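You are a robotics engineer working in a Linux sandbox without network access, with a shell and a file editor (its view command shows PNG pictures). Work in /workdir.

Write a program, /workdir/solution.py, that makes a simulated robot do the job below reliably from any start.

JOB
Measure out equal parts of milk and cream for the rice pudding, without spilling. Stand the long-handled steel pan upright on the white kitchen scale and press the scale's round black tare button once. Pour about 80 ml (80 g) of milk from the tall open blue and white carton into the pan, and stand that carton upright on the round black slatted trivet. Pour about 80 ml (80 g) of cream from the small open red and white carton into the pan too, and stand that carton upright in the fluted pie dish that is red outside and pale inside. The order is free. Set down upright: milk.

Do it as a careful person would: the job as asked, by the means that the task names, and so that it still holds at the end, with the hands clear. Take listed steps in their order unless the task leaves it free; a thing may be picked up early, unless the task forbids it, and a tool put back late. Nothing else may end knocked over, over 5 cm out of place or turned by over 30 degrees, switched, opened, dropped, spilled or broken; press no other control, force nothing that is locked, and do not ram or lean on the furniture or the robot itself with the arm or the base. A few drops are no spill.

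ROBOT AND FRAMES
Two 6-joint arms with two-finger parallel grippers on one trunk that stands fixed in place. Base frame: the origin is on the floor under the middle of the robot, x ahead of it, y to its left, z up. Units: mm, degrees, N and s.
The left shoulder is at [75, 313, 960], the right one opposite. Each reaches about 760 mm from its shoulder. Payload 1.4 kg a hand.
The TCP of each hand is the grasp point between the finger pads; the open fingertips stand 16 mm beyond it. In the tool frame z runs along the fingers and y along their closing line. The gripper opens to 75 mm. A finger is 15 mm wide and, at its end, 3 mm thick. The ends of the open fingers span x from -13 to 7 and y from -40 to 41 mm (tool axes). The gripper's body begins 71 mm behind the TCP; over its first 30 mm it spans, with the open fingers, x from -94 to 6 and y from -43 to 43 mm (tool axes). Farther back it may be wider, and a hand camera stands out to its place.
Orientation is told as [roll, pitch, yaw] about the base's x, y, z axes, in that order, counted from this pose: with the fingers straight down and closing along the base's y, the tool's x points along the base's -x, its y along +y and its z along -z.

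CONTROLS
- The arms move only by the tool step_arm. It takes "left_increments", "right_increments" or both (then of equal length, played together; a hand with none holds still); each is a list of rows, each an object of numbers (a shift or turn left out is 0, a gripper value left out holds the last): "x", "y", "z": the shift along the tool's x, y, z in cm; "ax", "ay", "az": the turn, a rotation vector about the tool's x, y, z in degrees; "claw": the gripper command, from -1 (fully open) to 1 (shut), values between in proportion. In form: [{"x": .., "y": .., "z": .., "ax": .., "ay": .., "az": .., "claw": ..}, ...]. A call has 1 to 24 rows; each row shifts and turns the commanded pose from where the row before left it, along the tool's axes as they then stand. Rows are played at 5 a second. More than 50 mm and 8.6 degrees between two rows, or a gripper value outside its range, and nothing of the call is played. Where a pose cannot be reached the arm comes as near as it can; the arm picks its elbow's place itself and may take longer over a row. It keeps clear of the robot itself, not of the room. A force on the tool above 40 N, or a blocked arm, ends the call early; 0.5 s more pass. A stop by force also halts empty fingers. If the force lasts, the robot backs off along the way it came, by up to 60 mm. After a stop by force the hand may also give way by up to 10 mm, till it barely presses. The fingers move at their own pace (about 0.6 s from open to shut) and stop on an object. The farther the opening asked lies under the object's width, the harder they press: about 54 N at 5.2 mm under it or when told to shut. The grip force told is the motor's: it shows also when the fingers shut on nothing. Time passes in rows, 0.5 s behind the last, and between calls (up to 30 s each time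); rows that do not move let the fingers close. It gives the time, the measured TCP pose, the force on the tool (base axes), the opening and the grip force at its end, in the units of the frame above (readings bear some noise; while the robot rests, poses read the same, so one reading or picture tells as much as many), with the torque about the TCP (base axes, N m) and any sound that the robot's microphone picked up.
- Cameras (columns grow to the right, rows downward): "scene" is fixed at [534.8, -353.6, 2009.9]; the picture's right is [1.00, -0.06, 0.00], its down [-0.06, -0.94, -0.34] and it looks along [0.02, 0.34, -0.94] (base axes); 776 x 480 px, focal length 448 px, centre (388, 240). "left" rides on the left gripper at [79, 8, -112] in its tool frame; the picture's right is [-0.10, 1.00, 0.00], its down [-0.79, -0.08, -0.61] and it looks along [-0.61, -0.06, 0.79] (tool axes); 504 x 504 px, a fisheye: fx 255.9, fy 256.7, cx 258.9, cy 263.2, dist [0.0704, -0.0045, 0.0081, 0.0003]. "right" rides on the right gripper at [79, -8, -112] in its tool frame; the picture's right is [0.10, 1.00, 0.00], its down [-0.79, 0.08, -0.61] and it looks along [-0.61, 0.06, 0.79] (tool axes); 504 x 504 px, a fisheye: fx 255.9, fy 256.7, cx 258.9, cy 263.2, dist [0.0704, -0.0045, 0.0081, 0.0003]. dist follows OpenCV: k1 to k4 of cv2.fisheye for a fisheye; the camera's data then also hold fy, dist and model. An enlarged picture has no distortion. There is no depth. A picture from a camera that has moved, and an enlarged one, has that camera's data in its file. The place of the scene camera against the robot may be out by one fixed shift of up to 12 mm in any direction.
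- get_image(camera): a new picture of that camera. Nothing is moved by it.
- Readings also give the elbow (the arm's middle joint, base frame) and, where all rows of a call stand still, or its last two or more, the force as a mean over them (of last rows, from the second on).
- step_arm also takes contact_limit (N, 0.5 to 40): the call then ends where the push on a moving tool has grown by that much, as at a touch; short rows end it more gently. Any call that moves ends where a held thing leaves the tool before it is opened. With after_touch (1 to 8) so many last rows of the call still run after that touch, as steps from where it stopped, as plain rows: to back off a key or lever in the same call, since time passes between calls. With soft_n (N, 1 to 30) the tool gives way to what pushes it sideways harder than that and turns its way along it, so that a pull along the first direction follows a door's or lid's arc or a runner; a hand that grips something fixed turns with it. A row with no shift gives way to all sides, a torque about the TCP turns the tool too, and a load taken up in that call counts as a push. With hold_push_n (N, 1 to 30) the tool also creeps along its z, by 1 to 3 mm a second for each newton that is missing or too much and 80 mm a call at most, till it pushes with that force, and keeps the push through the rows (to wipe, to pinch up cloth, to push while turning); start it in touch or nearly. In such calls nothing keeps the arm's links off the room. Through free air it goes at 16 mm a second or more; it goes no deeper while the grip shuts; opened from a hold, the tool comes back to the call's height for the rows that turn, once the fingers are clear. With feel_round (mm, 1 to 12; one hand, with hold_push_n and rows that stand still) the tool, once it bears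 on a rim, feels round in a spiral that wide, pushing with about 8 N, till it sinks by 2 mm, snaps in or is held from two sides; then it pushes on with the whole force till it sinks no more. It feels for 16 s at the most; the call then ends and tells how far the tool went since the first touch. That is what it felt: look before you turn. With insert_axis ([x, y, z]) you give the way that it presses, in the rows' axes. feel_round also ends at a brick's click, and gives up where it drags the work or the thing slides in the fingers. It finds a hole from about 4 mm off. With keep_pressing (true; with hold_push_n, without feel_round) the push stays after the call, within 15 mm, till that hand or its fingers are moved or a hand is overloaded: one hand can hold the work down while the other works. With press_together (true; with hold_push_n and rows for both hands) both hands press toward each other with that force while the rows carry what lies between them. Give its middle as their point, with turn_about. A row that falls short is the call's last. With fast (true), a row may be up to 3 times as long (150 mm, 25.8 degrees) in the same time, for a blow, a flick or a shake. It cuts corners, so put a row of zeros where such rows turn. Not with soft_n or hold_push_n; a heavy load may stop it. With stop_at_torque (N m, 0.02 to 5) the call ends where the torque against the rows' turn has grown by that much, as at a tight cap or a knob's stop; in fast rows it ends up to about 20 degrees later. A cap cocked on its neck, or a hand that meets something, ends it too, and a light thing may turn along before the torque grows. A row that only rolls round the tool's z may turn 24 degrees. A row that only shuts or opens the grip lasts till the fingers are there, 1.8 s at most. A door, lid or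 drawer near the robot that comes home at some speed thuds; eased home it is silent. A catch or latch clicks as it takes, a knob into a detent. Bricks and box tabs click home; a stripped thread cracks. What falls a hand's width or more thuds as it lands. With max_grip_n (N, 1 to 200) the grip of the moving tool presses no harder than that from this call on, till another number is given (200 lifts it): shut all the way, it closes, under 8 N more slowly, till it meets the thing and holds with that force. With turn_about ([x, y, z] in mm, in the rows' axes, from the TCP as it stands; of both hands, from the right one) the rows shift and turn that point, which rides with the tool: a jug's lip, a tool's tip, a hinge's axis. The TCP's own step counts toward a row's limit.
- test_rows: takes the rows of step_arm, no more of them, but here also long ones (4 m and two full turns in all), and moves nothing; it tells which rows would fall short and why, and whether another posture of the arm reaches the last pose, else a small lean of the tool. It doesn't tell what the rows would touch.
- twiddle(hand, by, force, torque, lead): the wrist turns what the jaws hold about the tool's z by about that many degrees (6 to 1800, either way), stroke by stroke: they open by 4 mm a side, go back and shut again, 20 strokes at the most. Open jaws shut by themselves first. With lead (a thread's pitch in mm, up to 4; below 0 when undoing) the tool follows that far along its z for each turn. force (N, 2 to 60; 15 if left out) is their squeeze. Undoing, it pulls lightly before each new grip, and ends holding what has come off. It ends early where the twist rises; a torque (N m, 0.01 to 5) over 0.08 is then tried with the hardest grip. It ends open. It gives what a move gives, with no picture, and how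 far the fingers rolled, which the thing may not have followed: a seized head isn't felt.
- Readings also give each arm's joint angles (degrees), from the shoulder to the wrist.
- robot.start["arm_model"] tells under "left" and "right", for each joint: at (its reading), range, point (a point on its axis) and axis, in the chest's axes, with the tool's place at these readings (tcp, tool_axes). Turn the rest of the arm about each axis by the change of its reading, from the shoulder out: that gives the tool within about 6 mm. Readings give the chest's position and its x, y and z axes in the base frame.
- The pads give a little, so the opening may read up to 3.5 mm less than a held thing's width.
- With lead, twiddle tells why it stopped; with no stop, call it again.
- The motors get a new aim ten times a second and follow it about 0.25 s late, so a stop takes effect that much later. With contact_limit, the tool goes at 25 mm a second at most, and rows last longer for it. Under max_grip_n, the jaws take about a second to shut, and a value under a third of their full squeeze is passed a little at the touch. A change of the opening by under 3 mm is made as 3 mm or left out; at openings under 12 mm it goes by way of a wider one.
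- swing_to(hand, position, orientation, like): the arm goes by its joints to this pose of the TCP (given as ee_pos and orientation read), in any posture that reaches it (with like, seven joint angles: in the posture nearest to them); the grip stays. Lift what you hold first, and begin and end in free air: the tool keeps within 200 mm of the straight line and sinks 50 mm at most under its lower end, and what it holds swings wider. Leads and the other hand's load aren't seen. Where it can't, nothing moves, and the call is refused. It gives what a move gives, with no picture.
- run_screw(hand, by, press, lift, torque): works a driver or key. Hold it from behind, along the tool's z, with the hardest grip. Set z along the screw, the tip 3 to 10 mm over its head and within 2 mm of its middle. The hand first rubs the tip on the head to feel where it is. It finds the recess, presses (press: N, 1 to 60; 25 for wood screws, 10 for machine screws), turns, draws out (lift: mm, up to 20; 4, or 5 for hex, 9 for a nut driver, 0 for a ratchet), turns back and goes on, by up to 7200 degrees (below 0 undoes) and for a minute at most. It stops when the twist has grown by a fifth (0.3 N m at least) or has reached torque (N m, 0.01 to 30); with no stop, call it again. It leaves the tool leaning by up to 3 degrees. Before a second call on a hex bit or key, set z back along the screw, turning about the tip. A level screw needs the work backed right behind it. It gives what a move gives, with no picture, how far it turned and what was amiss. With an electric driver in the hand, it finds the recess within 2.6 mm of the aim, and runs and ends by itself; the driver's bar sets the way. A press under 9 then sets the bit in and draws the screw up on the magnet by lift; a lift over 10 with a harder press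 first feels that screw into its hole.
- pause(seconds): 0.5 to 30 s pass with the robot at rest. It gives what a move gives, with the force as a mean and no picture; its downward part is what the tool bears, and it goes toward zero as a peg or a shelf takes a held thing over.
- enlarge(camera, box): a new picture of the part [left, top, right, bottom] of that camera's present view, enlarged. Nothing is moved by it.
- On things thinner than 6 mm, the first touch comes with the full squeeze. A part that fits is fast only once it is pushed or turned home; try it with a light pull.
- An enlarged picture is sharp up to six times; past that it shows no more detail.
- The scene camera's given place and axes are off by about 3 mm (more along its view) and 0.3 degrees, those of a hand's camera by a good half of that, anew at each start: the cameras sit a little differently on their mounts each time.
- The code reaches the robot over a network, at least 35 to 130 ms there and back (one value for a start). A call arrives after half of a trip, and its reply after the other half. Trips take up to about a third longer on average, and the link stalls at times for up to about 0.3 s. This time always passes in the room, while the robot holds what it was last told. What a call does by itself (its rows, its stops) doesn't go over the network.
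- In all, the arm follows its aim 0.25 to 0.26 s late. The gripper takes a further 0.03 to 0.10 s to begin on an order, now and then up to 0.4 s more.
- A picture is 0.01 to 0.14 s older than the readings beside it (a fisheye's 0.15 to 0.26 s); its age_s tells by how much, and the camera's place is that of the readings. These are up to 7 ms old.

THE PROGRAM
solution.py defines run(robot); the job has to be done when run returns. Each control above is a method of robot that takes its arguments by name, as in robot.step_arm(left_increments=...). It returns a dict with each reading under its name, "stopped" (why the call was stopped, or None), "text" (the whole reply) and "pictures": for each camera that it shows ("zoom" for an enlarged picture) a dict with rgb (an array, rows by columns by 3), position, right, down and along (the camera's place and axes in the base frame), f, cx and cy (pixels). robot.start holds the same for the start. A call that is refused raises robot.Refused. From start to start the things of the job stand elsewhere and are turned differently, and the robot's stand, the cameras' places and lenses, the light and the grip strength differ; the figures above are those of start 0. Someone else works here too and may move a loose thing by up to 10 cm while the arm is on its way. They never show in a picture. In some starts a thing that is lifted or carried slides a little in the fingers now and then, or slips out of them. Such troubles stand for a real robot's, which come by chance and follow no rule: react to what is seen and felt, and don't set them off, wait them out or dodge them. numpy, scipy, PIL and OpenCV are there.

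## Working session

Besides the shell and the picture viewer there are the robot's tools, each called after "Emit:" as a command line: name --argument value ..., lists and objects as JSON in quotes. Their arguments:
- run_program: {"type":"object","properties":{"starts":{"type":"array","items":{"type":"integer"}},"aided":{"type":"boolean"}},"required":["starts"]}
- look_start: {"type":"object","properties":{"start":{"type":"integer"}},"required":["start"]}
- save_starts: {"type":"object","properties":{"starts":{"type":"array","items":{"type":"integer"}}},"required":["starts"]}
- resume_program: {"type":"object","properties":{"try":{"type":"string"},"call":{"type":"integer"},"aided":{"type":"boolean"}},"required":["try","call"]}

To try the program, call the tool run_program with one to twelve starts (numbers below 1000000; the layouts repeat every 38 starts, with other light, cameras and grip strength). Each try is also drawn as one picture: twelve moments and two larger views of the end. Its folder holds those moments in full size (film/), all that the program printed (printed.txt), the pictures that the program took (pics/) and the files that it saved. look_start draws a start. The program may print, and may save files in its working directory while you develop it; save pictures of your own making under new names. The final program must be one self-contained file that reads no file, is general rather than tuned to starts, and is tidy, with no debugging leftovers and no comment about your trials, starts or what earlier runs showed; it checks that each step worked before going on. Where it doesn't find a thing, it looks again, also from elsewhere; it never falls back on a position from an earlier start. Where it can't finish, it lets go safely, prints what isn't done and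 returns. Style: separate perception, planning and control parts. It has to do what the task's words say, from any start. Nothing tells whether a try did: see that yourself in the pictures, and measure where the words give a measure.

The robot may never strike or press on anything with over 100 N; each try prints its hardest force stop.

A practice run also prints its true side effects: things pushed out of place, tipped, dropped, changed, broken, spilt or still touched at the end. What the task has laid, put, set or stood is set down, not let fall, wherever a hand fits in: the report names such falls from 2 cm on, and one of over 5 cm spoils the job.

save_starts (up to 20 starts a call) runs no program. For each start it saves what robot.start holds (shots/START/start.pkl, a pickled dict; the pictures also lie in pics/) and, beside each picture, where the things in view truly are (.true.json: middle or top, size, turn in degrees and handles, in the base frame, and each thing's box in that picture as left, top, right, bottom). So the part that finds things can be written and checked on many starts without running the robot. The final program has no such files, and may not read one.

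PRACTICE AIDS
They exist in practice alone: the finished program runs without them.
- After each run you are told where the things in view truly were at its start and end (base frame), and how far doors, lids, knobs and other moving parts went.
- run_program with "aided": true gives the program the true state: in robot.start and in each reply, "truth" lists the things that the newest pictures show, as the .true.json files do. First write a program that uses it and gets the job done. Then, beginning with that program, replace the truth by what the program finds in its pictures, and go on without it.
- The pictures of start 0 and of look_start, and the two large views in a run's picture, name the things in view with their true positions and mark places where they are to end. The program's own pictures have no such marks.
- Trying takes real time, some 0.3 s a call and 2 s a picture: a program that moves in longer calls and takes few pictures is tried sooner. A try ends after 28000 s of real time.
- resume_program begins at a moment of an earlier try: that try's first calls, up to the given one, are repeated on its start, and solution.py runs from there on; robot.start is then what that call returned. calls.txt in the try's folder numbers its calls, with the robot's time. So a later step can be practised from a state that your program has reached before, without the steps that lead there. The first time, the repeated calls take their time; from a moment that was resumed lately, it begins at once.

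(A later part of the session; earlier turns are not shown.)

```bash
cd /workdir; cat src/c_perception.py
```

```text
# ---------------------------------------------------------------------------
# Perception
# ---------------------------------------------------------------------------

def camera_pose(picture):
    pose = shift(*picture["position"])
    axes = np.array([picture["right"], picture["down"], picture["along"]]).T
    pose[:3, :3] = Rotation.from_matrix(axes).as_matrix()
    return pose


def sample(image, pixels):
    """Image values at an array of pixels."""
    flat = pixels.reshape(-1, 2).astype(np.float32)
    grid = np.resize(flat, (len(flat) // 512 + 1, 512, 2))
    values = cv2.remap(image, grid, None, cv2.INTER_LINEAR)
    return values.reshape(grid.shape[0] * 512, -1)[:len(flat)].reshape(pixels.shape[:-1] + image.shape[2:])


def ramp(value, low, high):
    return np.clip((value - low) / (high - low), 0.0, 1.0)


class View:
    """A picture of a hand camera, with the joint readings and openings of both arms."""

    def __init__(self, side, picture, mount, joints, gaps):
        self.side, self.mount, self.gaps = side, mount, gaps
        self.joints = {**joints, side: arm_joints(side, camera_pose(picture) @ inverse(mount))}
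        self.rgb = np.asarray(picture["rgb"], np.float32)
        self.focus = np.array([picture["f"], picture.get("fy", picture["f"])])
        self.centre = np.array([picture["cx"], picture["cy"]]) - 0.5
        self.fisheye = picture.get("dist")
        self._maps = {}

    def _stretch(self, angle):
        return np.polyval([*self.fisheye[::-1], 1.0], angle * angle)

    def pixels(self, points):
        """Pixels of points in the camera's frame."""
        if self.fisheye is None:
            return points[..., :2] / np.maximum(points[..., 2:], 1.0) * self.focus + self.centre
        radius = np.hypot(points[..., 0], points[..., 1]) + 1e-9
        angle = np.minimum(np.arctan2(radius, points[..., 2]), 1.6)
        return points[..., :2] * (angle * self._stretch(angle) / radius)[..., None] * self.focus + self.centre

    def rays(self, pixels):
        """Directions of a fisheye's pixels in the camera's frame."""
        flat = (pixels - self.centre) / self.focus
        angle = radius = length(flat) + 1e-9
        for _ in range(6):
            angle = radius / self._stretch(angle)
        return np.c_[flat * (np.sin(angle) / radius)[:, None], np.cos(angle)]

    def layer(self, name):
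        """A map over the picture: "smooth", "clear", "edges", "striped" or a colour."""
        if name not in self._maps:
            if " or " in name:
                self._maps[name] = np.maximum(*map(self.layer, name.split(" or ")))
            else:
                makers = {"smooth": self._smooth, "clear": self._clear, "edges": self._edges, "striped": self._striped}
                self._maps[name] = makers[name]() if name in makers else self._colour(name)
        return self._maps[name]

    def _smooth(self):
        return 4.0 * (cv2.GaussianBlur(self.rgb, (0, 0), 0.7) + 8.0) ** 0.75

    def _clear(self):
        """Where neither the gripper nor the lens's border is in the way."""
        hidden = np.zeros(self.rgb.shape[:2], np.uint8)
        inner = self.gaps[self.side] / 2
        finger = np.array([(8, inner - 1, 17), (-14, inner - 1, 17), (8, inner + 4, 17), (8, inner - 1, -70),
                           (-94, inner - 1, -70), (8, inner + 26, -66), (-60, inner + 26, -66)], float)
        body = np.array(list(itertools.product((-94, 8), (-60, 0, 60), (-60, -101, -140))), float)
        for part in (finger, finger * (1, -1, 1), body):
            outline = self.pixels(carry(inverse(self.mount), part)).clip(-4000, 4000)
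            cv2.fillConvexPoly(hidden, cv2.convexHull(outline.astype(np.int32)), 1)
        hidden[[0, -1]] = hidden[:, [0, -1]] = 1
        if self.fisheye is not None:
            rows, columns = np.indices(hidden.shape)
            hidden[np.hypot(columns - self.centre[0], rows - self.centre[1]) > 1.15 * self.focus[0]] = 1
        return 1.0 - cv2.dilate(hidden, np.ones((7, 7), np.uint8)).astype(np.float32)

    def _edges(self):
        """Edge directions as doubled angles, so that clutter averages out."""
        smooth = cv2.GaussianBlur(self.layer("smooth"), (0, 0), 0.7)
        dx, dy = cv2.Sobel(smooth, -1, 1, 0) / 8, cv2.Sobel(smooth, -1, 0, 1) / 8
        xx, yy, xy = (dx * dx).mean(2), (dy * dy).mean(2), (dx * dy).mean(2)
        field = np.dstack([xx - yy, 2 * xy]) / (xx + yy + 25.0)[..., None]
        return cv2.GaussianBlur(field, (0, 0), 1.2)

    def _striped(self):
        return ramp(length(cv2.GaussianBlur(self.layer("edges"), (0, 0), 2.0)), 0.1, 0.3)

    def _colour(self, name):
        red, green, blue = np.moveaxis(cv2.GaussianBlur(self.rgb, (0, 0), 1.0) + 8.0, 2, 0)
        if name == "red":
            return ramp(red / np.maximum(green, blue), 2.0, 2.7) * ramp(red, 45.0, 70.0)
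        if name == "blue":
            return ramp(blue / red, 1.3, 1.8) * ramp(blue, 35.0, 55.0)
        if name == "pale":
            return ramp(green, 70.0, 120.0) * ramp(green / red, 0.55, 0.7)
        return ramp(-green, -230.0, -110.0)


class World:
    """Estimates of the arms' errors and of the things' poses, with their covariance.

    An arm has six joint offsets, a shift of its base and an error of its
    camera's mount. A thing has a pose: in the base frame, or in the frame of
    the tool that holds it.
    """

    ARM_SPREAD = [0.7, 0.7, 0.7, 4.0, 2.0, 3.0, 20.0, 6.0, 5.0, 1.1, 1.1, 1.1, 0.12, 0.12, 0.12]
    ARM_DRIFT = [0.06, 0.1, 0.1, 0.15, 0.08, 0.08] + [0.0] * 9
    RESTING = [8.0, 8.0, 0.3, 0.1, 0.1, 5.0]
    GRIPPED = [6.0, 2.0, 6.0, 1.5, 6.0, 1.5]

    def __init__(self):
        self.slots = {side: np.arange(15) + 15 * k for k, side in enumerate(SIDES)}
        self.slots.update({name: np.arange(6) + 30 + 6 * k for k, name in enumerate(MODELS)})
        self.mean = np.zeros(30 + 6 * len(MODELS))
        self.covariance = np.diag(np.square(self.ARM_SPREAD * 2 + self.RESTING * len(MODELS)))
        self.anchor, self.holder = {}, {}

    def part(self, name, state=None):
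        return (self.mean if state is None else state)[self.slots[name]]

    def frames(self, side, joints, state=None):
        """The true frames of an arm at the given readings."""
        error = self.part(side, state)
        return [shift(*error[6:9]) @ frame for frame in arm_frames(side, joints + error[:6])]

    def tool(self, side, joints, state=None):
        return self.frames(side, joints, state)[-1]

    def joints(self, side, tool):
        """The readings at which the tool truly has the given poses."""
        error = self.part(side)
        return arm_joints(side, shift(*-error[6:9]) @ tool) - error[:6]

    def camera(self, view, state=None):
        error = to_pose(self.part(view.side, state)[9:])
        return self.tool(view.side, view.joints[view.side], state) @ error @ view.mount

    def pose(self, name, state=None):
        """A thing's pose in the base frame, or in the tool's frame if it is held."""
        error = to_pose(self.part(name, state))
        pose = error @ self.anchor[name]
        if name not in self.holder:
            pose[:3, 3] = self.anchor[name][:3, 3] + error[:3, 3]
        return pose

    def placed(self, name, view, state=None):
        """A thing's pose in the base frame at the time of a view."""
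        pose, side = self.pose(name, state), self.holder.get(name)
        return self.tool(side, view.joints[side], state) @ pose if side else pose

    def seen(self, name, view, state=None):
        """A thing's pose in the frame of a view's camera."""
        return inverse(self.camera(view, state)) @ self.placed(name, view, state)

    def resting(self):
        return [name for name in self.anchor if name not in self.holder]

    def copy(self):
        twin = World()
        twin.adopt(self)
        return twin

    def adopt(self, twin):
        self.mean, self.covariance = twin.mean.copy(), twin.covariance.copy()
        self.anchor, self.holder = dict(twin.anchor), dict(twin.holder)

    def put(self, name, pose, holder=None, spread=None):
        """Start a new estimate of a thing's pose."""
        slot = self.slots[name]
        self.anchor[name], self.mean[slot] = pose, 0.0
        self.covariance[slot] = self.covariance[:, slot] = 0.0
        self.covariance[slot, slot] = np.square(spread or (self.GRIPPED if holder else self.RESTING))
        self.holder.pop(name, None)
        if holder:
            self.holder[name] = holder

    def drift(self):
        """Allow for the arms' errors changing with posture and load, and for things shifting."""
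        for name, slot in self.slots.items():
            spread = self.ARM_DRIFT if name in SIDES else self.GRIPPED if name in self.holder else self.RESTING
            self.covariance[slot, slot] += np.square(spread) * (1.0 if name in SIDES else 0.05)

    def slope(self, function, state, slots):
        """Value of a function of the state, and its slope in the given entries."""
        value = function(state)
        steps = 0.01 * np.eye(len(state))[slots]
        return value, np.stack([function(state + step) - value for step in steps], -1) / 0.01

    def refine(self, state, measures):
        """One robust Gauss-Newton step; measures are (slots, slope, error, weight)."""
        information = np.linalg.inv(self.covariance)
        pull = information @ (self.mean - state)
        for slots, slope, error, weight in measures:
            information[np.ix_(slots, slots)] += slope.T @ (slope * weight[:, None])
            pull[slots] += slope.T @ (weight * error)
        covariance = np.linalg.inv(information)
        return state + covariance @ pull, (covariance + covariance.T) / 2


def match_features(views):
    """Rays to the same features of the room, as two lists of view numbers and directions."""
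    sift, found = cv2.SIFT_create(1200, contrastThreshold=0.015), []
    for view in views:
        grey = (16.0 * np.sqrt(view.rgb.mean(2))).clip(0, 255).astype(np.uint8)
        points, words = sift.detectAndCompute(grey, view.layer("clear").astype(np.uint8))
        if len(points) > 20:
            words = np.sqrt(words / (words.sum(1, keepdims=True) + 1e-6))
            found.append((views.index(view), view.rays(np.array([p.pt for p in points]) - 0.25), words))
    matches = []
    for (i, rays_i, words_i), (j, rays_j, words_j) in itertools.combinations(found, 2):
        unlike = 1.0 - words_i @ words_j.T
        best, nearest = unlike.argmin(1), np.partition(unlike, 1, axis=1)
        good = (unlike.argmin(0)[best] == np.arange(len(best))) & (nearest[:, 0] < 0.6 * nearest[:, 1])
        if good.sum() >= 10:
            matches.append(np.c_[np.tile((i, j), (good.sum(), 1)), rays_i[good], rays_j[best[good]]])
    if not matches:
        raise Trouble("the hand cameras show too little to calibrate the arms")
    matches = np.vstack(matches)
    return matches[:, :2].astype(int), matches[:, 2:].reshape(-1, 2, 3)


def calibrate(world, views):
    """Find the arms' errors from the condition that rays to one feature meet."""
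    numbers, rays = match_features(views)

    def misses(state):
        cameras = np.array([world.camera(view, state) for view in views])[numbers]
        directions = np.einsum("nkij,nkj->nki", cameras[..., :3, :3], rays)
        normals = np.cross((cameras[:, 0] - cameras[:, 1])[:, None, :3, 3], directions)
        volume = np.sum(normals[:, 0] * directions[:, 1], 1)
        return volume / np.sqrt(np.sum(normals ** 2, (1, 2)) + 1.0) * views[0].focus[0]

    state, slots = world.mean, np.arange(30)
    for width in (25, 20, 15, 10, 7, 5, 3, 2, 1.5, 1, 1, 1, 0.7, 0.7, 0.7):
        miss, slope = world.slope(misses, state, slots)
        weight = 0.15 / (width + miss ** 2 / width) ** 2
        state, covariance = world.refine(state, [(slots, slope, -miss, weight)])
    world.mean, world.covariance = state, covariance
    return np.mean(abs(miss) < 1.0)


def outline(edges, seen, view):
    """Pixels and normals of edge points for poses in a camera's frame, and which of them show."""
    eye = -np.einsum("...ji,...j->...i", seen[..., :3, :3], seen[..., :3, 3])[..., None, :] - edges[:, :3]
    shown = (np.sum(eye * edges[:, 6:9], -1) > 0) != (np.sum(eye * edges[:, 9:12], -1) > 0)
    pixels = view.pixels(carry(seen, edges[:, :3]))
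    along = view.pixels(carry(seen, edges[:, :3] + edges[:, 3:6])) - pixels
    normals = along[..., ::-1] * (1, -1) / (length(along)[..., None] + 1e-9)
    return pixels, normals, shown & (sample(view.layer("clear"), pixels) > 0.5)


def edge_score(world, edges, poses, views, points=64):
    """How well edges in the pictures run along the outline, for each pose."""
    edges = edges[::max(1, len(edges) // points)]
    total, count = 0.0, 6.0 * len(views)
    for view in views:
        pixels, normals, shown = outline(edges, inverse(world.camera(view)) @ poses, view)
        field, (x, y) = sample(view.layer("edges"), pixels), np.moveaxis(normals, -1, 0)
        total += np.sum(shown * (field[..., 0] * (x * x - y * y) + field[..., 1] * 2 * x * y), -1)
        count += shown.sum(-1)
    return np.maximum(total / count, 0.0)


def colour_score(world, patches, poses, views):
    """How well the colours in the pictures suit a model's patches, for each pose."""
    score = np.ones(len(poses))
    for colour, points, share in patches:
        total, count = 0.0, 0.1 * len(points) * len(views)
        for view in views:
            pixels = view.pixels(carry(inverse(world.camera(view)) @ poses, points))
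            clear = sample(view.layer("clear"), pixels)
            total += np.sum(clear * sample(view.layer(colour), pixels), -1)
            count += clear.sum(-1)
        score *= np.minimum(total / count / share, 1.0)
    return score


def grid(centre, reach, step, yaws=(0.0,)):
    """Upright poses around a place."""
    x, y, yaw = table(*[centre[k] + np.arange(-reach[k], reach[k] + 1, step) for k in (0, 1)], yaws)
    return shift(x, y, centre[2]) @ turn("z", yaw)


def search(world, name, views, centre, reach):
    """Upright poses within reach of a place that suit the pictures, the best first."""
    model = MODELS[name]
    poses = grid(centre, reach, 7.0)
    for rival in set(world.resting()) - {name}:
        inside = MODELS[rival].distance(world.pose(rival), poses[:, :3, 3] + 9.0 * UP) < 0
        poses = poses[~inside | (centre[2] > COUNTER + 5.0) | inside.all()]
    scores = colour_score(world, model.patches, poses, views)
    if model.rims is not None:
        likely = scores >= 0.3 * scores.max()
        poses = poses[likely]
        scores = scores[likely] * edge_score(world, model.rims, poses, views, 24)
    found = []
    for _ in range(4):
        pose = poses[scores.argmax()]
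        scores = scores * (length(poses[:, :2, 3] - pose[:2, 3]) > 45.0)
        wide = 6.0 if model.rims is not None else 30.0
        for span, step, turns in ((wide, 6.0, np.arange(0.0, model.symmetry or 1.0, 8.0)),
                                  (6.0, 2.0, np.arange(-6.0, 6.1, 2.0) if model.symmetry else np.zeros(1))):
            near = grid(pose[:3, 3], (span, span), step, heading(pose[:3, 0]) + turns)
            fits = edge_score(world, model.edges, near, views, 64 if model.rims is None else 200)
            marks = colour_score(world, [(*model.mark, 1.0)], near, views) if model.mark else 0.0
            pose = near[(fits * (1.0 + 0.3 * marks)).argmax()]
        found.append((fits.max() * colour_score(world, model.patches, pose[None], views)[0], pose))
    found.sort(key=lambda entry: -entry[0])
    return [pose @ turn("z", flip) for score, pose in found if score >= 0.6 * found[0][0] for flip in model.flips]


def search_grip(world, name, views):
    """The pose in the tool's frame to which a held thing has most likely slid."""
    side, held = world.holder[name], world.pose(name)
    tool = world.tool(side, views[0].joints[side])
    for step in (4.0, 1.3):
        x, z, pitch = table(*[step * np.arange(-6, 7)] * 3)
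        poses = shift(x, 0.0, z) @ turn("y", 0.8 * pitch) @ held
        fits = edge_score(world, MODELS[name].edges, tool @ poses, views)
        held = poses[(fits * (1.0 - 0.003 * length(np.c_[x, z, pitch]))).argmax()]
    return held


def in_sight(world, name, view):
    """Which of a thing's edge points are hidden neither by another thing nor by the other arm."""
    points, far = carry(world.placed(name, view), MODELS[name].edges[::3, :3]), other(view.side)
    rays = between(points, world.camera(view)[:3, 3], np.linspace(0.01, 0.9, 30))
    gaps = ball_distance(rays, arm_balls(world.frames(far, view.joints[far]), view.gaps[far]))
    for rival in set(world.anchor) - {name}:
        gaps = np.minimum(gaps, MODELS[rival].distance(world.placed(rival, view), rays))
    return np.repeat(gaps.min(0) > 0.0, 3)[:len(MODELS[name].edges)]


def measure_edges(view, pixels, normals, radius):
    """Distance along each normal to the strongest edge nearby, and its strength."""
    offsets = np.arange(-radius - 1.0, radius + 1.1, 0.5)
    profile = sample(view.layer("smooth"), pixels[:, None] + offsets[:, None] * normals[:, None])
    change, offsets = length(profile[:, 2:] - profile[:, :-2]), offsets[1:-1]
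    peak = np.zeros(change.shape, bool)
    peak[:, 1:-1] = (change[:, 1:-1] >= change[:, :-2]) & (change[:, 1:-1] >= change[:, 2:])
    worth = peak * np.sqrt(change) * np.exp(-0.5 * (offsets / radius) ** 2)
    best, rows = worth.argmax(1).clip(1, len(offsets) - 2), np.arange(len(pixels))
    before, top, after = (change[rows, best + k] for k in (-1, 0, 1))
    between = np.clip(0.25 * (after - before) / np.maximum(2 * top - before - after, 1e-3), -0.25, 0.25)
    return offsets[best] + between, top * peak[rows, best]


def align(world, name, views):
    """Fit a thing's outline to the pictures.

    Returns the world so corrected, the number of outline points in view and
    the share of them that lie on an edge.
    """
    fitted, edges = world.copy(), MODELS[name].edges
    sights = [in_sight(world, name, view) for view in views]
    for radius in (7, 5, 4, 3, 3, 2, 2):
        measures, count, hits = [], 0, 0
        for view, sight in zip(views, sights):
            pixels, normals, shown = outline(edges, fitted.seen(name, view), view)
            shown &= sight
            if shown.sum() < 6:
                continue
            points, normals = edges[shown, :3], normals[shown]
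            error, strength = measure_edges(view, pixels[shown], normals, radius)
            owners = {view.side, name, world.holder.get(name, name)}
            slots = np.sort(np.concatenate([world.slots[owner] for owner in owners]))
            seen, motion = world.slope(lambda state: world.seen(name, view, state), fitted.mean, slots)
            gradient = np.stack([np.sum((view.pixels(carry(seen, points) + step) - pixels[shown]) * normals, 1)
                                 for step in 0.01 * np.eye(3)], 1) / 0.01
            slope = np.einsum("ni,ijk,nj->nk", gradient, motion[:3], np.c_[points, np.ones(len(points))])
            weight = ramp(strength, 4.0, 25.0) / (1.0 + (2.0 * error / radius) ** 2) ** 2
            measures.append((slots, slope, error, weight * min(1.0, 25.0 / len(points))))
            count, hits = count + len(points), hits + np.sum((abs(error) < 1.2) & (strength > 6.0))
        fitted.mean, fitted.covariance = world.refine(fitted.mean, measures)
    return fitted, count, hits / max(count, 1)


FEW_POINTS, GOOD_FIT, FAIR_FIT = 25, 0.62, 0.5


def best_fit(world, name, views, poses):
    """The best of the fits that begin at the given poses, and its share of matched points."""
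    fits = []
    for pose in poses:
        trial = world.copy()
        trial.put(name, pose, world.holder.get(name))
        fitted, count, share = align(trial, name, views)
        fits.append((fitted, share * min(1.0, count / (2.0 * FEW_POINTS))))
    return max(fits, key=lambda fit: fit[1])


def detect(world, name, views):
    """Look for a thing all over the counter; tells whether it is found."""
    fitted, share = best_fit(world, name, views, search(world, name, views, (600.0, 0.0, COUNTER), (320.0, 560.0)))
    if share > FAIR_FIT:
        world.adopt(fitted)
    return share > FAIR_FIT


def track(world, name, views):
    """Follow a known thing, which may have been moved or have slid; tells whether it is seen."""
    fitted, count, share = align(world, name, views)
    if count < FEW_POINTS:
        return False
    if share < GOOD_FIT:
        poses = ([search_grip(world, name, views)] if name in world.holder
                 else search(world, name, views, world.pose(name)[:3, 3], (126.0, 126.0)))
        moved, new_share = best_fit(world, name, views, poses)
        if new_share > max(share + 0.12, FAIR_FIT):
            fitted, share = moved, new_share
    if share > FAIR_FIT:
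        world.adopt(fitted)
    return share > FAIR_FIT
```

```bash
cd /workdir; cat src/d_display.py | cut -c1-200; cat src/e_planning.py
```

```text
# The figures 0 to 9 and the "g" of the scale's display, in cells of FONT_CELL mm.
FONT = (
    "                                                                                                               ",
    "   ++++.      .+.     .+##+.    .++++.       .++.  +######+    .+++.  .########.  .+##+.    .++++.             ",
    "  ######.   .###+    .######+  .######+     .###.  #######+   .+####. .########. .######+  .######.            ",
    " +##..##+  +####+    ##+  +##  ###..###     ####.  ##+       .##. +##  ..   +##  ##+  +##. ###..##+            ",
    " ##+  .##  ++ +#+    ++.  .##. ++.  .##.   +#+##.  ##+       ##.            ##.  ##+  .##..##.  .##.  .###+.## ",
    " ##.  .##.    +#+         +##       +##   .## ##.  ##++++.   ##. ..        +#+   ##+  +## .##.  .##. .###+#### ",
    ".##.  .##.    +#+        .##+    .++##.   ##. ##.  #######+ .##+####.     .##.   .###+##. .##+  .##. +##   ### ",
    ".##.   ##.    +#+       +##+     .###+   +#+  ##.  ###..###..###++###     ##+     +#####.  ###++###+ ##+   +## ",
    ".##.   ##.    +##      +##+       .+### .##   ##.  ..   .##+.##+  .##.   .##.    ##+  +##. .####+##. ##+   .## ",
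    " ##.  .##.    +##     +##+          .##++##+++###+       ##+.##.   ##.   +##    .##.   ##+   ... ##. ##+   .## ",
    " ##+  .##     +##    +##.     .+#.   ##++#########.++.  .##+ ##+   ##.   ##+    .##.   ##+  .   .##  ###   +## ",
    " +##..##+   ..+##.. .###+++++..###..+##.      ##. .###..###. +##..+##   .##.     ##+  +##. ###..##+  +##+.+### ",
    "  ######.  +#######+.########. +######+       ##.  +######.   +#####.   .##.     .######+  .######    +####+## ",
    "   ++++.   ++++++++. ++++++++.  .++++.        .+.   .++++.     .+++.    .++       .++++.    .++++      ... .## ",
    "                                                                                                     .++   +## ",
    "                                                                                                     .##+.+##. ",
    "                                                                                                      .#####.  ",
    "                                                                                                        ..     ",
)
FONT_CELL, FONT_ZOOM = 1.22, 3
GLYPHS = np.split(cv2.resize(np.float32([[" .+#".index(cell) for cell in row] for row in FONT]), None,
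                             fx=FONT_ZOOM, fy=FONT_ZOOM), 10 * FONT_ZOOM * np.arange(1, 11), axis=1)


def display_ink(world, view, size):
    """The display seen square on at the font's scale, as the share of light that the ink takes."""
    down, right = (np.mgrid[:28 * FONT_ZOOM, :60 * FONT_ZOOM] / FONT_ZOOM - [[[14]], [[30]]]) * FONT_CELL * size
    points = DISPLAY - np.dstack([down, right, 0 * down])
    grey = sample(cv2.GaussianBlur(view.rgb.mean(2), (0, 0), 1.0), view.pixels(carry(world.seen("scale", view), points)))
    return 1.0 - grey / (cv2.morphologyEx(grey, cv2.MORPH_CLOSE, np.ones((4 * FONT_ZOOM + 1,) * 2)) + 1.0)


def read_display(world, view):
    """The grams that the display shows, or None if it is not legible."""
    readings = []
    for count, size in ((1, 1.0), (2, 1.0), (3, 0.915)):
        ink = display_ink(world, view, size)
        fits = [cv2.matchTemplate(ink, glyph, cv2.TM_CCOEFF_NORMED)[FONT_ZOOM:9 * FONT_ZOOM] for glyph in GLYPHS]
        columns = (22.5 - 5 * count) * FONT_ZOOM + np.arange(-3.5 * FONT_ZOOM, 3.6 * FONT_ZOOM)
        slots = [np.array([fit[:, (columns + 10 * k * FONT_ZOOM).astype(int)] for fit in fits[:10]])
                 for k in range(count)]
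        unit = fits[10][:, (columns + (10 * count + 5) * FONT_ZOOM).astype(int)]
        total = unit + sum(slot.max(0) for slot in slots)
        row, column = np.unravel_index(total.argmax(), total.shape)
        figures = [slot[:, row, column] for slot in slots]
        value = int("".join(str(figure.argmax()) for figure in figures))
        clarity = min(unit[row, column], *(figure.max() for figure in figures))
        if clarity > 0.66 and len(str(value)) == count:
            left = int(columns[column])
            dash = ink[row + 9 * FONT_ZOOM:row + 10 * FONT_ZOOM, left - 4 * FONT_ZOOM:left - FONT_ZOOM]
            negative = count < 3 and dash.min(1).max() > 0.5 * np.percentile(ink, 97)
            readings.append((total.max() - 0.66 * count, -value if negative else value))
    return max(readings)[1] if readings else None


# ---------------------------------------------------------------------------
# Planning
# ---------------------------------------------------------------------------

JOINT_MIN = np.array([-110.0, -75.0, 22.0, -82.0, 8.0, -116.0])
JOINT_MAX = np.array([110.0, 110.0, 165.0, 84.0, 172.0, 116.0])
OWN_GROUND = np.array([(-100.0, -580.0), (450.0, -580.0), (450.0, 580.0), (-100.0, 580.0)])
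COLUMNS = np.array([(-20.0, 0.0, 90.0), (60.0, 300.0, 70.0), (60.0, -300.0, 70.0)])
TIGHT, ROOMY, LIFT, STANDOFF = 5.0, 30.0, 45.0, 40.0
TILTS = np.array([0.0, 18.0, 35.0, 50.0, 65.0, 80.0, 92.0, 102.0, 109.0, 116.0, 123.0, 130.0])
CARTON_GRIPS = {"milk": ((115, 14), (115, 6), (130, 14), (130, 6), (115, 24), (130, 34)),
                "cream": ((78, 22), (86, 16), (70, 28), (94, 12), (100, 7), (86, 30), (62, 34))}
HOVER = {"counter": LIFT, "scale": 30.0, "trivet": 30.0, "dish": 62.0}


def footprints(world):
    """Points of the counter that the job's things show to be free of other things."""
    points = [carry(world.pose(name), MODELS[name].skin) for name in world.resting()]
    if "scale" in world.anchor:
        points.append(carry(world.pose("scale"), PLATFORM + [(250.0, -40.0, 0.0), (250.0, 40.0, 0.0)]))
    return np.vstack(points)[:, :2]


class Room:
    """All that one arm has to keep clear of.

    counter holds points whose hull lies on the counter and is free of unknown
    things; the arm stays between that and the robot. joints and gaps are the
    present readings of both arms.
    """

    def __init__(self, world, side, counter, joints, gaps, partner=None):
        frames = world.frames(other(side), joints[other(side)])
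        self.world, self.side, self.neighbour = world, side, arm_balls(frames, gaps[other(side)])
        self.partner = partner or Room(world, other(side), counter, joints, gaps, self)
        self.things = {name: frames[-1] @ world.pose(name) if name in world.holder else world.pose(name)
                       for name in world.anchor if world.holder.get(name) != side}
        self.counter, self.fence = ConvexHull(counter), ConvexHull(np.vstack([OWN_GROUND, counter])).equations

    def overhang(self, points):
        """How far points lie outside the known part of the counter."""
        return (points @ self.counter.equations[:, :2].T + self.counter.equations[:, 2]).max(-1)

    def balls(self, joints, gap, load=None):
        """The balls of the arm, after those of its load; a load is (name, pose in the tool's frame)."""
        frames = self.world.frames(self.side, joints)
        balls = arm_balls(frames, gap)
        if load:
            skin = np.pad(carry(load[1], MODELS[load[0]].skin), ((0, 0), (0, 1)))
            balls = np.concatenate([place_balls(frames[-1], skin), balls], -2)
        return balls

    def _clearance(self, joints, gap, load, touched):
        balls = self.balls(joints, gap, load)
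        points, working = balls[..., :3], len(MODELS[load[0]].skin) if load else FINGER_BALLS
        fence = -(points[..., :2] @ self.fence[:, :2].T + self.fence[:, 2]).max(-1)
        nearest = np.minimum(fence + 15.0, ball_distance(points, self.neighbour[COARSE_BALLS]) - 15.0)
        for x, y, radius in COLUMNS:
            nearest[:, :-6] = np.minimum(nearest[:, :-6], length(points[:, :-6, :2] - (x, y)) - radius)
        for name in ("counter", *self.things):
            if load and name == load[0]:
                continue
            gaps = points[..., 2] - COUNTER if name == "counter" else MODELS[name].distance(self.things[name], points)
            if name in touched:
                gaps[:, :working] = np.inf
            nearest = np.minimum(nearest, gaps)
        return (nearest - balls[..., 3]).min(-1)

    def measure(self, tools, gap, load=None, touched=(), whole=0):
        """Clearance in mm and the joints' slack in degrees at tool poses.

        The load, or else the fingers, may touch the things named in touched.
        With whole, paths whose first so many poses are not all in reach are skipped.
        """
        joints = self.world.joints(self.side, tools)
        slack = np.nan_to_num(np.minimum(joints - JOINT_MIN, JOINT_MAX - joints).min(-1), nan=-1.0)
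        usable = slack > 0
        if whole:
            usable &= usable[..., :whole].all(-1, keepdims=True)
        clearance, chosen = np.full(slack.shape, -999.0), joints[usable]
        if len(chosen):
            parts = np.array_split(chosen, len(chosen) // 400 + 1)
            clearance[usable] = np.concatenate([self._clearance(part, gap, load, touched) for part in parts])
        return clearance, slack

    def cost(self, tools, gap, load=None, touched=(), whole=0):
        """How cramped and strained tool poses are; infinite where they are impossible."""
        clearance, slack = self.measure(tools, gap, load, touched, whole)
        cost = ((ROOMY - clearance).clip(0) / 8.0) ** 2 + ((15.0 - slack).clip(0) / 7.0) ** 2
        return np.where(clearance > TIGHT, cost, np.inf)

    def display_lookouts(self):
        return Lookouts(self, carry(self.things["scale"], DISPLAY[None])[0], (28.0, 38.0, 48.0, 60.0))

    def facing(self, point):
        """The heading from this arm's shoulder to a point."""
        return heading(point[:2] - COLUMNS[1 + SIDES.index(self.side), :2])


class Lookouts:
    """Tool poses from which an arm's camera has a clear sight of a point.

    rises are the angles of the sight over the counter.
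    """

    def __init__(self, room, target, rises):
        azimuth, rise, distance, twist, dip = table(
            np.arange(-120.0, 121.0, 12.0), rises, (270.0, 330.0, 400.0, 470.0), (0.0, -25.0, 25.0), (10.0, -8.0))
        eyes = target - distance[:, None] * hand_pose(yaw=azimuth, dip=rise)[:, :3, 2]
        tools = hand_pose(*eyes.T, azimuth + twist, (rise + dip).clip(max=75.0)) @ shift(*-LENS)
        costs = room.cost(tools, OPENING) + (distance / np.sin(np.radians(rise)) / 400.0) ** 2
        chosen = np.arange(0, len(costs), 6) + costs.reshape(-1, 6).argmin(1)
        chosen = chosen[costs[chosen] < 9.0]
        self.tools, self.costs = tools[chosen], costs[chosen]
        self.rays = between(target, eyes[chosen], np.linspace(0.1, 1.0, 14))
        self.balls = room.balls(room.world.joints(room.side, self.tools), OPENING)[:, COARSE_BALLS]
        self.sight = np.full(len(chosen), np.inf)
        for name, pose in room.things.items():
            if len(chosen) and MODELS[name].distance(pose, target[None])[0] > 10.0:
                self.sight = np.minimum(self.sight, MODELS[name].distance(pose, self.rays).min(0) + 15.0)

    def rank(self, screens, neighbours):
        """The cost of the best lookout, and the good ones in order, given balls that hide and balls to keep off."""
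        if not len(self.tools):
            return np.inf, []
        screens, neighbours = (balls.reshape(-1, 4)[::2] for balls in (screens, neighbours))
        sight = np.minimum(self.sight, ball_distance(self.rays, screens).min(0))
        costs = self.costs + np.where(sight > 20.0, ((50.0 - sight).clip(0) / 10.0) ** 2, np.inf)
        balls = self.balls[np.isfinite(costs)]
        gaps = (ball_distance(balls[..., :3], neighbours) - balls[..., 3]).min(1)
        costs[np.isfinite(costs)] += np.where(gaps > 45.0, ((70.0 - gaps).clip(0) / 12.0) ** 2, np.inf)
        chosen = []
        for k in costs.argsort()[:np.isfinite(costs).sum()]:
            if len(chosen) < 4 and all(length(self.rays[3, k] - self.rays[3, j]) > 25.0 for j in chosen):
                chosen.append(k)
        return costs.min(), list(self.tools[chosen])


SWEEP = np.array([1.0, 1.0, 1.0, 3.0, 3.0, 2.0])


def span(start, end):
    """The length of a move between hand states, with turns counted by their sweep."""
    return length((end - start) * SWEEP)


def shortest_chain(states, tolls, passable):
    """The numbers of the states on the cheapest way from the first to the second, or None.

    A link is only tested once it lies on the cheapest way.
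    """
    count = len(states)
    spans, near = cKDTree(states * SWEEP).query(states * SWEEP, min(count, 18))
    firsts = np.repeat(np.arange(count), near.shape[1])
    links = csr_matrix((spans.ravel() * (tolls[firsts] + tolls[near.ravel()]), (firsts, near.ravel())), (count, count))
    links, tested = links.maximum(links.T), {}
    for _ in range(300):
        costs, before = dijkstra(links, indices=0, return_predecessors=True)
        if costs[1] > 1e6:
            break
        chain = [1]
        while chain[0]:
            chain.insert(0, before[chain[0]])
        for a, b in set(zip(chain, chain[1:])) - set(tested):
            tested[a, b] = passable(states[a], states[b])
            if not tested[a, b]:
                links[a, b] = links[b, a] = 1e7
        if all(tested[link] for link in zip(chain, chain[1:])):
            return chain
    return None


def route(room, start, goal, gap, load=None):
    """Hand states from one tool pose to another, joined by straight moves through free room.

    A load is kept low and over the counter where that is possible.
    """
    ends = np.array([hand_state(start), hand_state(goal)])
    spare = room.measure(np.array([start, goal]), gap, load)[0].clip(-100.0) - 3.0
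    random = np.random.default_rng(0)

    def free(states):
        allowed = (spare + 0.2 * length(states[:, None, :3] - ends[:, :3])).min(1).clip(max=margin)
        return room.measure(hand_pose(*states.T), gap, load)[0] >= allowed

    def passable(a, b):
        return free(between(a, b, np.linspace(0.0, 1.0, int(span(a, b) / 14.0) + 3)[1:])).all()

    for margin, count in ((ROOMY - 4.0, 2500), (20.0, 7000), (13.0, 12000)):
        if passable(*ends):
            return ends
        wide = np.array([190.0, 190.0, 30.0, 40.0, 0.0 if load else 20.0, 0.0])
        states = random.uniform(ends.min(0) - wide, ends.max(0) + wide, (count, 6))
        states[:, 2] += (150.0 if load else 220.0) * random.random(count) ** 2
        nearby = np.repeat(ends, 100, 0) + random.normal(0.0, 0.2, (200, 6)) * wide + (0, 0, 25, 0, 0, 0)
        states = np.vstack([nearby, states])
        states, tolls = np.vstack([ends, states[free(states)]]), 1.0
        if load:
            tolls += (states[:, 2] - ends[:, 2].max()).clip(0) / 60.0
            tolls += room.overhang((hand_pose(*states.T) @ load[1])[:, :2, 3]).clip(0) / 30.0
        chain = shortest_chain(states, tolls * np.ones(len(states)), passable)
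        if chain:
            way = [0]
            while way[-1] < len(chain) - 1:
                way.append(next(k for k in range(len(chain) - 1, way[-1], -1)
                                if k == way[-1] + 1 or passable(states[chain[way[-1]]], states[chain[k]])))
            return states[chain][way]
    raise Setback(f"the {room.side} arm finds no free way")


def grips(name, faces=4):
    """Tool poses in a thing's frame that hold it, and how unwelcome each is.

    The pan is pinched at its rim, away from its handle and its lip. A carton
    is taken by two faces.
    """
    if name == "pan":
        place, hand, dip = table(np.r_[45:226:10, 315], (-1.0, 1.0), (22.0, 27.0, 35.0))
        poses = (turn("z", place + 90.0 * hand) @ shift(0.0, -63.0 * hand, 61.0)
                 @ turn("x", 10.0 * hand) @ hand_pose(dip=dip))
        return poses, abs(dip - 27.0) / 3.0
    face, k = table(90.0 * np.arange(faces), np.arange(len(CARTON_GRIPS[name])))
    height, dip = np.array(CARTON_GRIPS[name], float)[k].T
    return turn("z", face) @ hand_pose(-4.0, 0.0, height, dip=dip), 0.25 * k


def opening(name):
    return 34.0 if name == "pan" else OPENING


def ways_out(name, held):
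    """Shifts in a gripping tool's frame that just take its open fingers clear of the thing."""
    grip = inverse(held)
    if name == "pan":
        return [42.0 * held[:3, 2]]
    back = -UP * (MODELS[name].width / 2 + 28.0) / length(grip[:2, 2])
    return [back] if name == "milk" else [back, held[:3, 2] * (MODELS[name].lip[2] + 24.0 - grip[2, 3])]


def drawn_back(tool, way, beyond):
    """A gripping tool drawn back along a way out, and farther by so many mm."""
    return tool @ shift(*np.multiply.outer(way, 1.0 + np.asarray(beyond) / length(way)))


def plan_way_out(room, name, pose, held, beyond):
    """The cost of the best way out from a grip on a thing that stands at a pose, and that way."""
    things, ways = room.things, ways_out(name, held)
    room.things = {**things, name: pose}
    tools = [drawn_back(pose @ inverse(held), way, (-length(way), 0.0, beyond)) for way in ways]
    costs = room.cost(np.array(tools), opening(name), None, (name,), 3).max(1) + 0.5 * np.arange(len(ways))
    room.things = things
    return costs.min(), ways[costs.argmin()]


def handling_cost(room, name, poses, held, stand=None):
    """The cost of leaving a thing at each pose on a stand or, with no stand, of taking it from there."""
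    touched = ("counter", stand) if stand else ("counter", *room.things)
    tools = shift(z=np.array([0.0, HOVER.get(stand, LIFT)])) @ (poses @ inverse(held))[:, None]
    cost = room.cost(tools, MODELS[name].width, (name, held), touched, 2).max(1)
    for k in np.flatnonzero(np.isfinite(cost)):
        cost[k] = max(cost[k], plan_way_out(room, name, poses[k], held, 20.0 if stand else STANDOFF)[0])
    return cost


def plan_stand(room, name, held, stand):
    """The cost of standing a held thing on its stand, and its pose there in the stand's frame."""
    base = room.things[stand]
    facing = room.facing(base[:3, 3]) - heading(base[:3, 0])
    if stand == "scale":
        yaw, offset = table(np.arange(-70.0, 71.0, 7.0), (0.0, 12.0, 24.0))
        poses = shift(*PLATFORM) @ turn("z", facing) @ shift(-offset) @ turn("z", yaw - facing)
        unwelcome = (yaw / 22.0) ** 2 + (offset / 10.0) ** 2
    else:
        offsets, height = ((0.0, 20.0, 35.0, 50.0), DISH_FLOOR) if stand == "dish" else ((0.0, 12.0, 24.0), TRIVET_TOP)
        azimuth, offset = table(facing + np.arange(-75.0, 76.0, 12.5), offsets)
        poses = turn("z", azimuth) @ shift(-offset, 0.0, height) @ turn("z", -heading(inverse(held)[:3, 2]))
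        unwelcome = 3.0 * (offset / offsets[-1]) ** 2
    costs = unwelcome + handling_cost(room, name, base @ poses, held, stand)
    return costs.min(), poses[costs.argmin()]


def pouring(name, pan, way, tilts):
    """Poses of a carton tilted over the pan; way is (heading of the pour, the carton's spin, lip's height)."""
    model, (direction, spin, height) = MODELS[name], way
    attitude, angle = turn("z", direction) @ turn("y", tilts), np.radians(tilts)
    lowest = model.lip[2] * np.cos(angle) + (0.55 * model.width - model.lip[0]) * np.sin(angle)
    z = np.maximum(PAN_HEIGHT + height + np.interp(tilts, (50.0, 70.0, 90.0), (42.0, 14.0, 0.0)), lowest + LIFT - 10.0)
    before = np.interp(tilts, (0.0, 50.0, 90.0), (135.0, 32.0, 18.0))
    lip = shift(*pan[:3, 3]) @ turn("z", direction) @ shift(-before, 0.0, z) @ turn("z", -direction)
    return lip @ attitude @ shift(*-model.lip) @ turn("z", spin)


def plan_pour(room, name, held):
    """The best way to pour from a held carton as cost, way, greatest tilt and the poses for the watching hand."""
    model, pan, load = MODELS[name], room.things["pan"], (name, held)
    direction, twist, height = table(np.arange(0.0, 360.0, 12.0), (-90, -75, -60, -40, 40, 60, 75, 90),
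                                     (40.0, 52.0, 66.0, 82.0))
    ways = np.c_[direction, twist - heading(inverse(held)[:3, 2]), height]
    cartons = pouring(name, pan, ways.T[:, :, None], TILTS)
    tools = cartons @ inverse(held)
    costs = room.cost(tools, model.width, load, (), np.sum(TILTS < 105.0))
    likely = np.isfinite(costs[:, 0])
    lips = (cartons[likely] @ turn("z", -ways[likely, 1:2]) @ shift(*model.lip))[..., None, :3, 3]
    stream = carry(inverse(tools[likely]), lips - np.outer(np.arange(0.0, 120.0, 8.0), UP))
    dry = ball_distance(stream, hand_balls(model.width)).min(-1) + np.interp(TILTS, (50.0, 80.0), (20.0, 0.0))
    costs[likely] += np.where(dry > 5.0, ((20.0 - dry).clip(0) / 6.0) ** 2, np.inf)
    left_inside = model.width / 2000.0 * (model.width / 2 - 11.0) ** 2 / np.tan(np.radians((TILTS - 90.0).clip(0.1)))
    costs = np.maximum.accumulate(costs, axis=1) + np.where(TILTS > 100.0, (left_inside / 16.0) ** 2, np.inf)
    costs += ((height[:, None] - 40.0) / 16.0) ** 2
    best = np.inf, None, None, None
    for k in costs.min(1).argsort():
        if costs[k].min() + 1.0 >= best[0]:
            break
        last = costs[k].argmin()
        sweep = room.balls(room.world.joints(room.side, tools[k, :last + 1]), model.width, load)
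        watching, lookouts = room.partner.display_lookouts.rank(sweep[3:], sweep)
        best = min(best, (costs[k, last] + watching, ways[k], TILTS[last], lookouts), key=lambda entry: entry[0])
    return best


def onward_cost(room, name, held, stand, pour):
    """The cost of what is to be done with a held thing."""
    cost = plan_stand(room, name, held, stand)[0] if stand in room.things else 0.0
    if pour and np.isfinite(cost):
        cost += plan_pour(room, name, held)[0]
    return cost


def plan_grip(first, name, stand, pour):
    """The cost, arm and grip that best serve to take a thing, pour from it if need be and stand it."""
    (poses, unwelcome), best = grips(name), (np.inf, None, None)
    for room in (first, first.partner):
        costs = unwelcome + [handling_cost(room, name, room.things[name][None], inverse(grip))[0] for grip in poses]
        for k in costs.argsort():
            if costs[k] < best[0]:
                cost = costs[k] + onward_cost(room, name, inverse(poses[k]), stand, pour)
                best = min(best, (cost, room.side, poses[k]), key=lambda entry: entry[0])
    return best


def plan_spot(room, name, held, stand=None, pour=False):
    """The cost of leaving a held thing on a free spot from where it can be taken better, and its pose there."""
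    x, y = table(*map(np.arange, room.counter.min_bound, room.counter.max_bound, (35.0, 35.0)))
    free = room.overhang(np.c_[x, y]) < -25.0
    for rival in set(room.things) - {name}:
        free &= MODELS[rival].distance(room.things[rival], np.c_[x, y, np.full(len(x), COUNTER + 9.0)]) > 55.0
    spot, yaw = table(np.flatnonzero(free), np.arange(0.0, 360.0, 15.0))
    poses = shift(x[spot], y[spot], COUNTER) @ turn("z", yaw)
    costs = handling_cost(room, name, poses, held, "counter")
    costs += length(poses[:, :2, 3] - room.partner.things[name][:2, 3]) / 100.0
    poses, costs = poses[np.isfinite(costs)], costs[np.isfinite(costs)]
    if stand and len(poses):
        options = [(unwelcome + onward_cost(taker, name, inverse(grip), stand, pour), taker, grip)
                   for taker in (room, room.partner) for grip, unwelcome in zip(*grips(name, faces=1))]
        onward, taker, grip = min(options, key=lambda entry: entry[0])
        ways = turn("z", np.arange(0.0, 360.0, MODELS[name].symmetry)) @ grip
        costs += onward + np.min([handling_cost(taker, name, poses, inverse(way)) for way in ways], 0)
    return (costs.min(), poses[costs.argmin()]) if len(poses) else (np.inf, None)


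def plan_press(room):
    """The cost of pressing the tare button, and the tool's pose for it in the scale's frame."""
    scale = room.things["scale"]
    yaw, dip = table(np.arange(-90.0, 91.0, 10.0), (40.0, 48.0, 55.0, 62.0))
    poses = hand_pose(*BUTTON, yaw, dip) @ shift(*-FINGERTIP)
    tools = shift(z=np.array([0.0, 30.0, 70.0])) @ (scale @ poses)[:, None]
    costs = room.cost(tools, 0.0, None, ("counter", "scale")).max(1) + ((dip - 55.0) / 10.0) ** 2
    costs += (wrap(yaw + heading(scale[:3, 0]) - room.facing(scale[:3, 3])) / 30.0) ** 2
    return costs.min(), poses[costs.argmin()]
```

```bash
cd /workdir; cat src/f_control.py
```

```text
# ---------------------------------------------------------------------------
# Control
# ---------------------------------------------------------------------------

STIFFNESS = np.array([80.0, 80.0, 80.0, 10.0, 10.0, 10.0])
FRICTION = np.array([0.2, 0.7, 0.55, 0.35, 0.25, 0.3])
ROW_TIME, ROWS_PER_CALL = 0.2, 24
FREE_SPEED, CARRY_SPEED, NEAR_SPEED = 190.0, 130.0, 55.0


def eased(count):
    return (1.0 - np.cos(np.pi * np.arange(1, count + 1) / count)) / 2


class Arm:
    """Turns joint aims into rows, making up for the joints' friction and give.

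    force is the weight that the tool is to bear, acting at point in its frame.
    """

    def __init__(self, side, reply):
        self.side, self.claw, self.force, self.point = side, -1.0, 0.0, np.zeros(3)
        self.read(reply)
        self.restart()

    def read(self, reply):
        attitude = Rotation.from_euler("xyz", reply[self.side + "_orientation"], degrees=True).as_matrix()
        self.reading = shift(*reply[self.side + "_ee_pos"])
        self.reading[:3, :3] = attitude @ np.diag([-1.0, 1.0, -1.0])
        self.joints = np.delete(reply[self.side + "_joint angles"], 2)
        self.gap = reply[self.side + "_finger_gap"]

    def restart(self):
        """Go on from where the arm stands."""
        self.command, self.aim, self.bias, self.sense = self.reading, self.joints, np.zeros(6), np.zeros(6)

    def give(self, joints):
        """The degrees by which the joints give under each newton of weight."""
        nudged = arm_frames(self.side, joints + 0.01 * np.eye(7, 6))[-1]
        heights = carry(nudged, self.point[None])[:, 0, 2] / 1000.0
        return np.degrees((heights[6] - heights[:6]) / np.radians(0.01) / STIFFNESS)

    def rows(self, aim):
        """The rows that lead to the next aim."""
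        self.sense = np.where(abs(aim - self.aim) > 0.03, np.sign(aim - self.aim), self.sense)
        self.aim, rows = aim, []
        goal = arm_frames(self.side, aim + self.bias + self.sense * FRICTION - self.force * self.give(aim))[-1]
        step = to_vector(inverse(self.command) @ goal)
        for left in range(int(max(length(step[:3]) / 47.0, length(step[3:]) / 8.3)) + 1, 0, -1):
            step = to_vector(inverse(self.command) @ goal) / left
            self.command = self.command @ to_pose(step)
            values = (*step[:3] / 10.0, *step[3:], self.claw)
            rows.append(dict(zip(("x", "y", "z", "ax", "ay", "az", "claw"), map(float, values))))
        return rows

    def correct(self, weighing):
        """Take up what the joints are off their aim; tells whether there was anything to take up."""
        error = self.aim - self.joints
        off = abs(error) > 0.16
        self.sense = np.where(off, np.sign(error), self.sense)
        if weighing:
            give = self.give(self.aim)
            extra = -0.8 * (give / FRICTION) @ (error / FRICTION) / np.sum((give / FRICTION) ** 2)
            self.force, error = self.force + extra, error + extra * give
        self.bias = np.clip(self.bias + 0.85 * off * error, -4.0, 4.0)
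        return off.any()


class Body:
    """Moves the arms to true poses, takes the pictures and notices when a load is lost."""

    def __init__(self, robot, world):
        self.robot, self.world, self.time = robot, world, robot.start["time"]
        self.arms = {side: Arm(side, robot.start) for side in SIDES}
        self.mounts = {side: inverse(arm.reading) @ camera_pose(robot.start["pictures"][side])
                       for side, arm in self.arms.items()}
        self.lenses = {side: self._view(side, robot.start["pictures"][side]) for side in SIDES}

    def joints(self):
        return {side: arm.joints for side, arm in self.arms.items()}

    def gaps(self):
        return {side: arm.gap for side, arm in self.arms.items()}

    def tool(self, side):
        """The true pose that a tool is aimed at."""
        return self.world.tool(side, self.arms[side].aim)

    def load(self, side):
        return next(((name, self.world.pose(name)) for name, holder in self.world.holder.items() if holder == side), None)

    def holds(self, side, name):
        return abs(self.arms[side].gap - MODELS[name].width) < 4.5

    def _read(self, reply):
        self.time = reply["time"]
        for arm in self.arms.values():
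            arm.read(reply)

    def _send(self, rows):
        count = max(map(len, rows.values()))
        for first in range(0, count, ROWS_PER_CALL):
            reply = self.robot.step_arm(**{side + "_increments": (part + [{}] * count)[first:count][:ROWS_PER_CALL]
                                           for side, part in rows.items()})
            self._read(reply)
            if reply["stopped"]:
                for side in rows:
                    self.arms[side].restart()
            self._check_loads()
            if reply["stopped"]:
                raise Setback(f"a move was stopped: {reply['stopped']}")

    def _check_loads(self):
        for name, side in list(self.world.holder.items()):
            if not self.holds(side, name):
                pose = self.world.tool(side, self.arms[side].joints) @ self.world.pose(name)
                self.world.put(name, shift(*pose[:2, 3], COUNTER) @ turn("z", heading(pose[:3, 0])))
                self.arms[side].force = 0.0
                raise Lost(name)

    def play(self, side, aims):
        self._send({side: [row for aim in aims for row in self.arms[side].rows(aim)]})

    def swing(self, goals):
        """Move both arms by their joints."""
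        count = int(max(abs(goals[side] - self.arms[side].aim).max() for side in SIDES) / 3.4) + 3
        self._send({side: [row for aim in between(arm.aim, goals[side], eased(count)) for row in arm.rows(aim)]
                    for side, arm in self.arms.items()})

    def follow(self, side, tools):
        """Take a tool through true poses, one for each row."""
        aims = self.world.joints(side, tools)
        if not ((aims > JOINT_MIN - 4.0) & (aims < JOINT_MAX + 3.0)).all():
            raise Setback(f"a pose is out of the {side} arm's reach")
        self.play(side, aims)

    def go(self, side, tool, speed=NEAR_SPEED):
        """Move a tool straight to a true pose, gently from rest to rest."""
        start, goal = hand_state(self.tool(side)), hand_state(tool)
        joint_way = np.nan_to_num(abs(self.world.joints(side, tool) - self.arms[side].aim)).max()
        count = int(np.pi / 2 * max(span(start, goal) / speed / ROW_TIME, joint_way / 7.0)) + 2
        pieces = -(-count // ROWS_PER_CALL)
        for piece in range(pieces):
            self.follow(side, hand_pose(*between(start, goal, (piece + eased(count // pieces)) / pieces).T))

    def trim(self, side, rounds=2, weighing=False):
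        """Bring the joints onto their aim."""
        arm = self.arms[side]
        for _ in range(rounds):
            if arm.correct(weighing):
                self.play(side, [arm.aim] * 2)

    def bear(self, side, force, rows=4):
        """Change the weight that a tool bears bit by bit; below zero it presses down."""
        arm, steps = self.arms[side], []
        for arm.force in np.linspace(arm.force, force, rows + 1)[1:]:
            steps += arm.rows(arm.aim)
        self._send({side: steps})

    def set_gap(self, side, gap):
        arm = self.arms[side]
        claw = 1.0 - 2.0 * gap / OPENING
        if claw != arm.claw:
            arm.claw = claw
            self.play(side, [arm.aim] * 5)

    def wait(self, seconds):
        self._read(self.robot.pause(seconds=seconds))
        self._check_loads()

    def _view(self, side, picture):
        return View(side, picture, self.mounts[side], self.joints(), self.gaps())

    def views(self):
        """A picture from each hand, taken once the arms are still."""
        for _ in range(5):
            before = self.joints()
            self.wait(0.5)
            if all(abs(joints - before[side]).max() < 0.25 for side, joints in self.joints().items()):
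                break
        return [self._view(side, self.robot.get_image(camera=side)["pictures"][side]) for side in SIDES]

    def close_up(self, side, point, radius):
        """An enlarged picture of a ball around a point, or None if it lies outside the camera's view."""
        lens = self.lenses[side]
        lens.joints = self.joints()
        inside = carry(inverse(self.world.camera(lens)), point[None])
        if inside[0, 2] < 0.6 * length(inside[0]):
            return None
        half = np.clip(1.2 * radius * lens.focus[0] / length(inside[0]), 42.0, 110.0)
        box = (lens.pixels(inside)[0] + [[-half], [half]]).clip(0, len(lens.rgb)).ravel()
        return self._view(side, self.robot.enlarge(camera=side, box=[int(edge) for edge in box])["pictures"]["zoom"])


class Doser:
    """Tells from the weight poured so far how to tilt a carton next."""

    def __init__(self, model, portion, grams, time):
        self.model, self.portion, self.grams, self.time = model, portion, grams, time
        self.first, self.rate = grams, 0.0

    def note(self, grams, time):
        self.rate += 0.7 * ((grams - self.grams) / (time - self.time) - self.rate)
        self.grams, self.time = grams, time

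    def enough(self):
        return self.grams + 0.9 * self.rate + 1.0 >= self.portion

    def surface(self, tilt):
        """The length of the liquid's surface when it is level with the lip."""
        depth = self.model.width if tilt < 90.0 else self.model.width / 2 - self.model.lip[0]
        return min(self.model.height, depth / max(abs(np.cos(np.radians(tilt))), 1e-3))

    def degrees(self, tilt, head):
        """The change of tilt that raises the liquid at the lip by so many mm."""
        return np.degrees(2.0 * head / self.surface(tilt))

    def step(self, tilt):
        if self.grams < self.first + 2.0:
            return min(self.degrees(tilt, 2.5 if self.portion - self.grams > 40.0 else 0.8), 3.5)
        wanted = np.clip((self.portion - self.grams) / 4.0, 1.5, 6.0)
        sinking = 1000.0 * wanted / (self.model.width * self.surface(tilt))
        return np.clip(self.degrees(tilt, 0.8 * sinking + 0.2 * (wanted - self.rate)), -3.0, 2.0)
```

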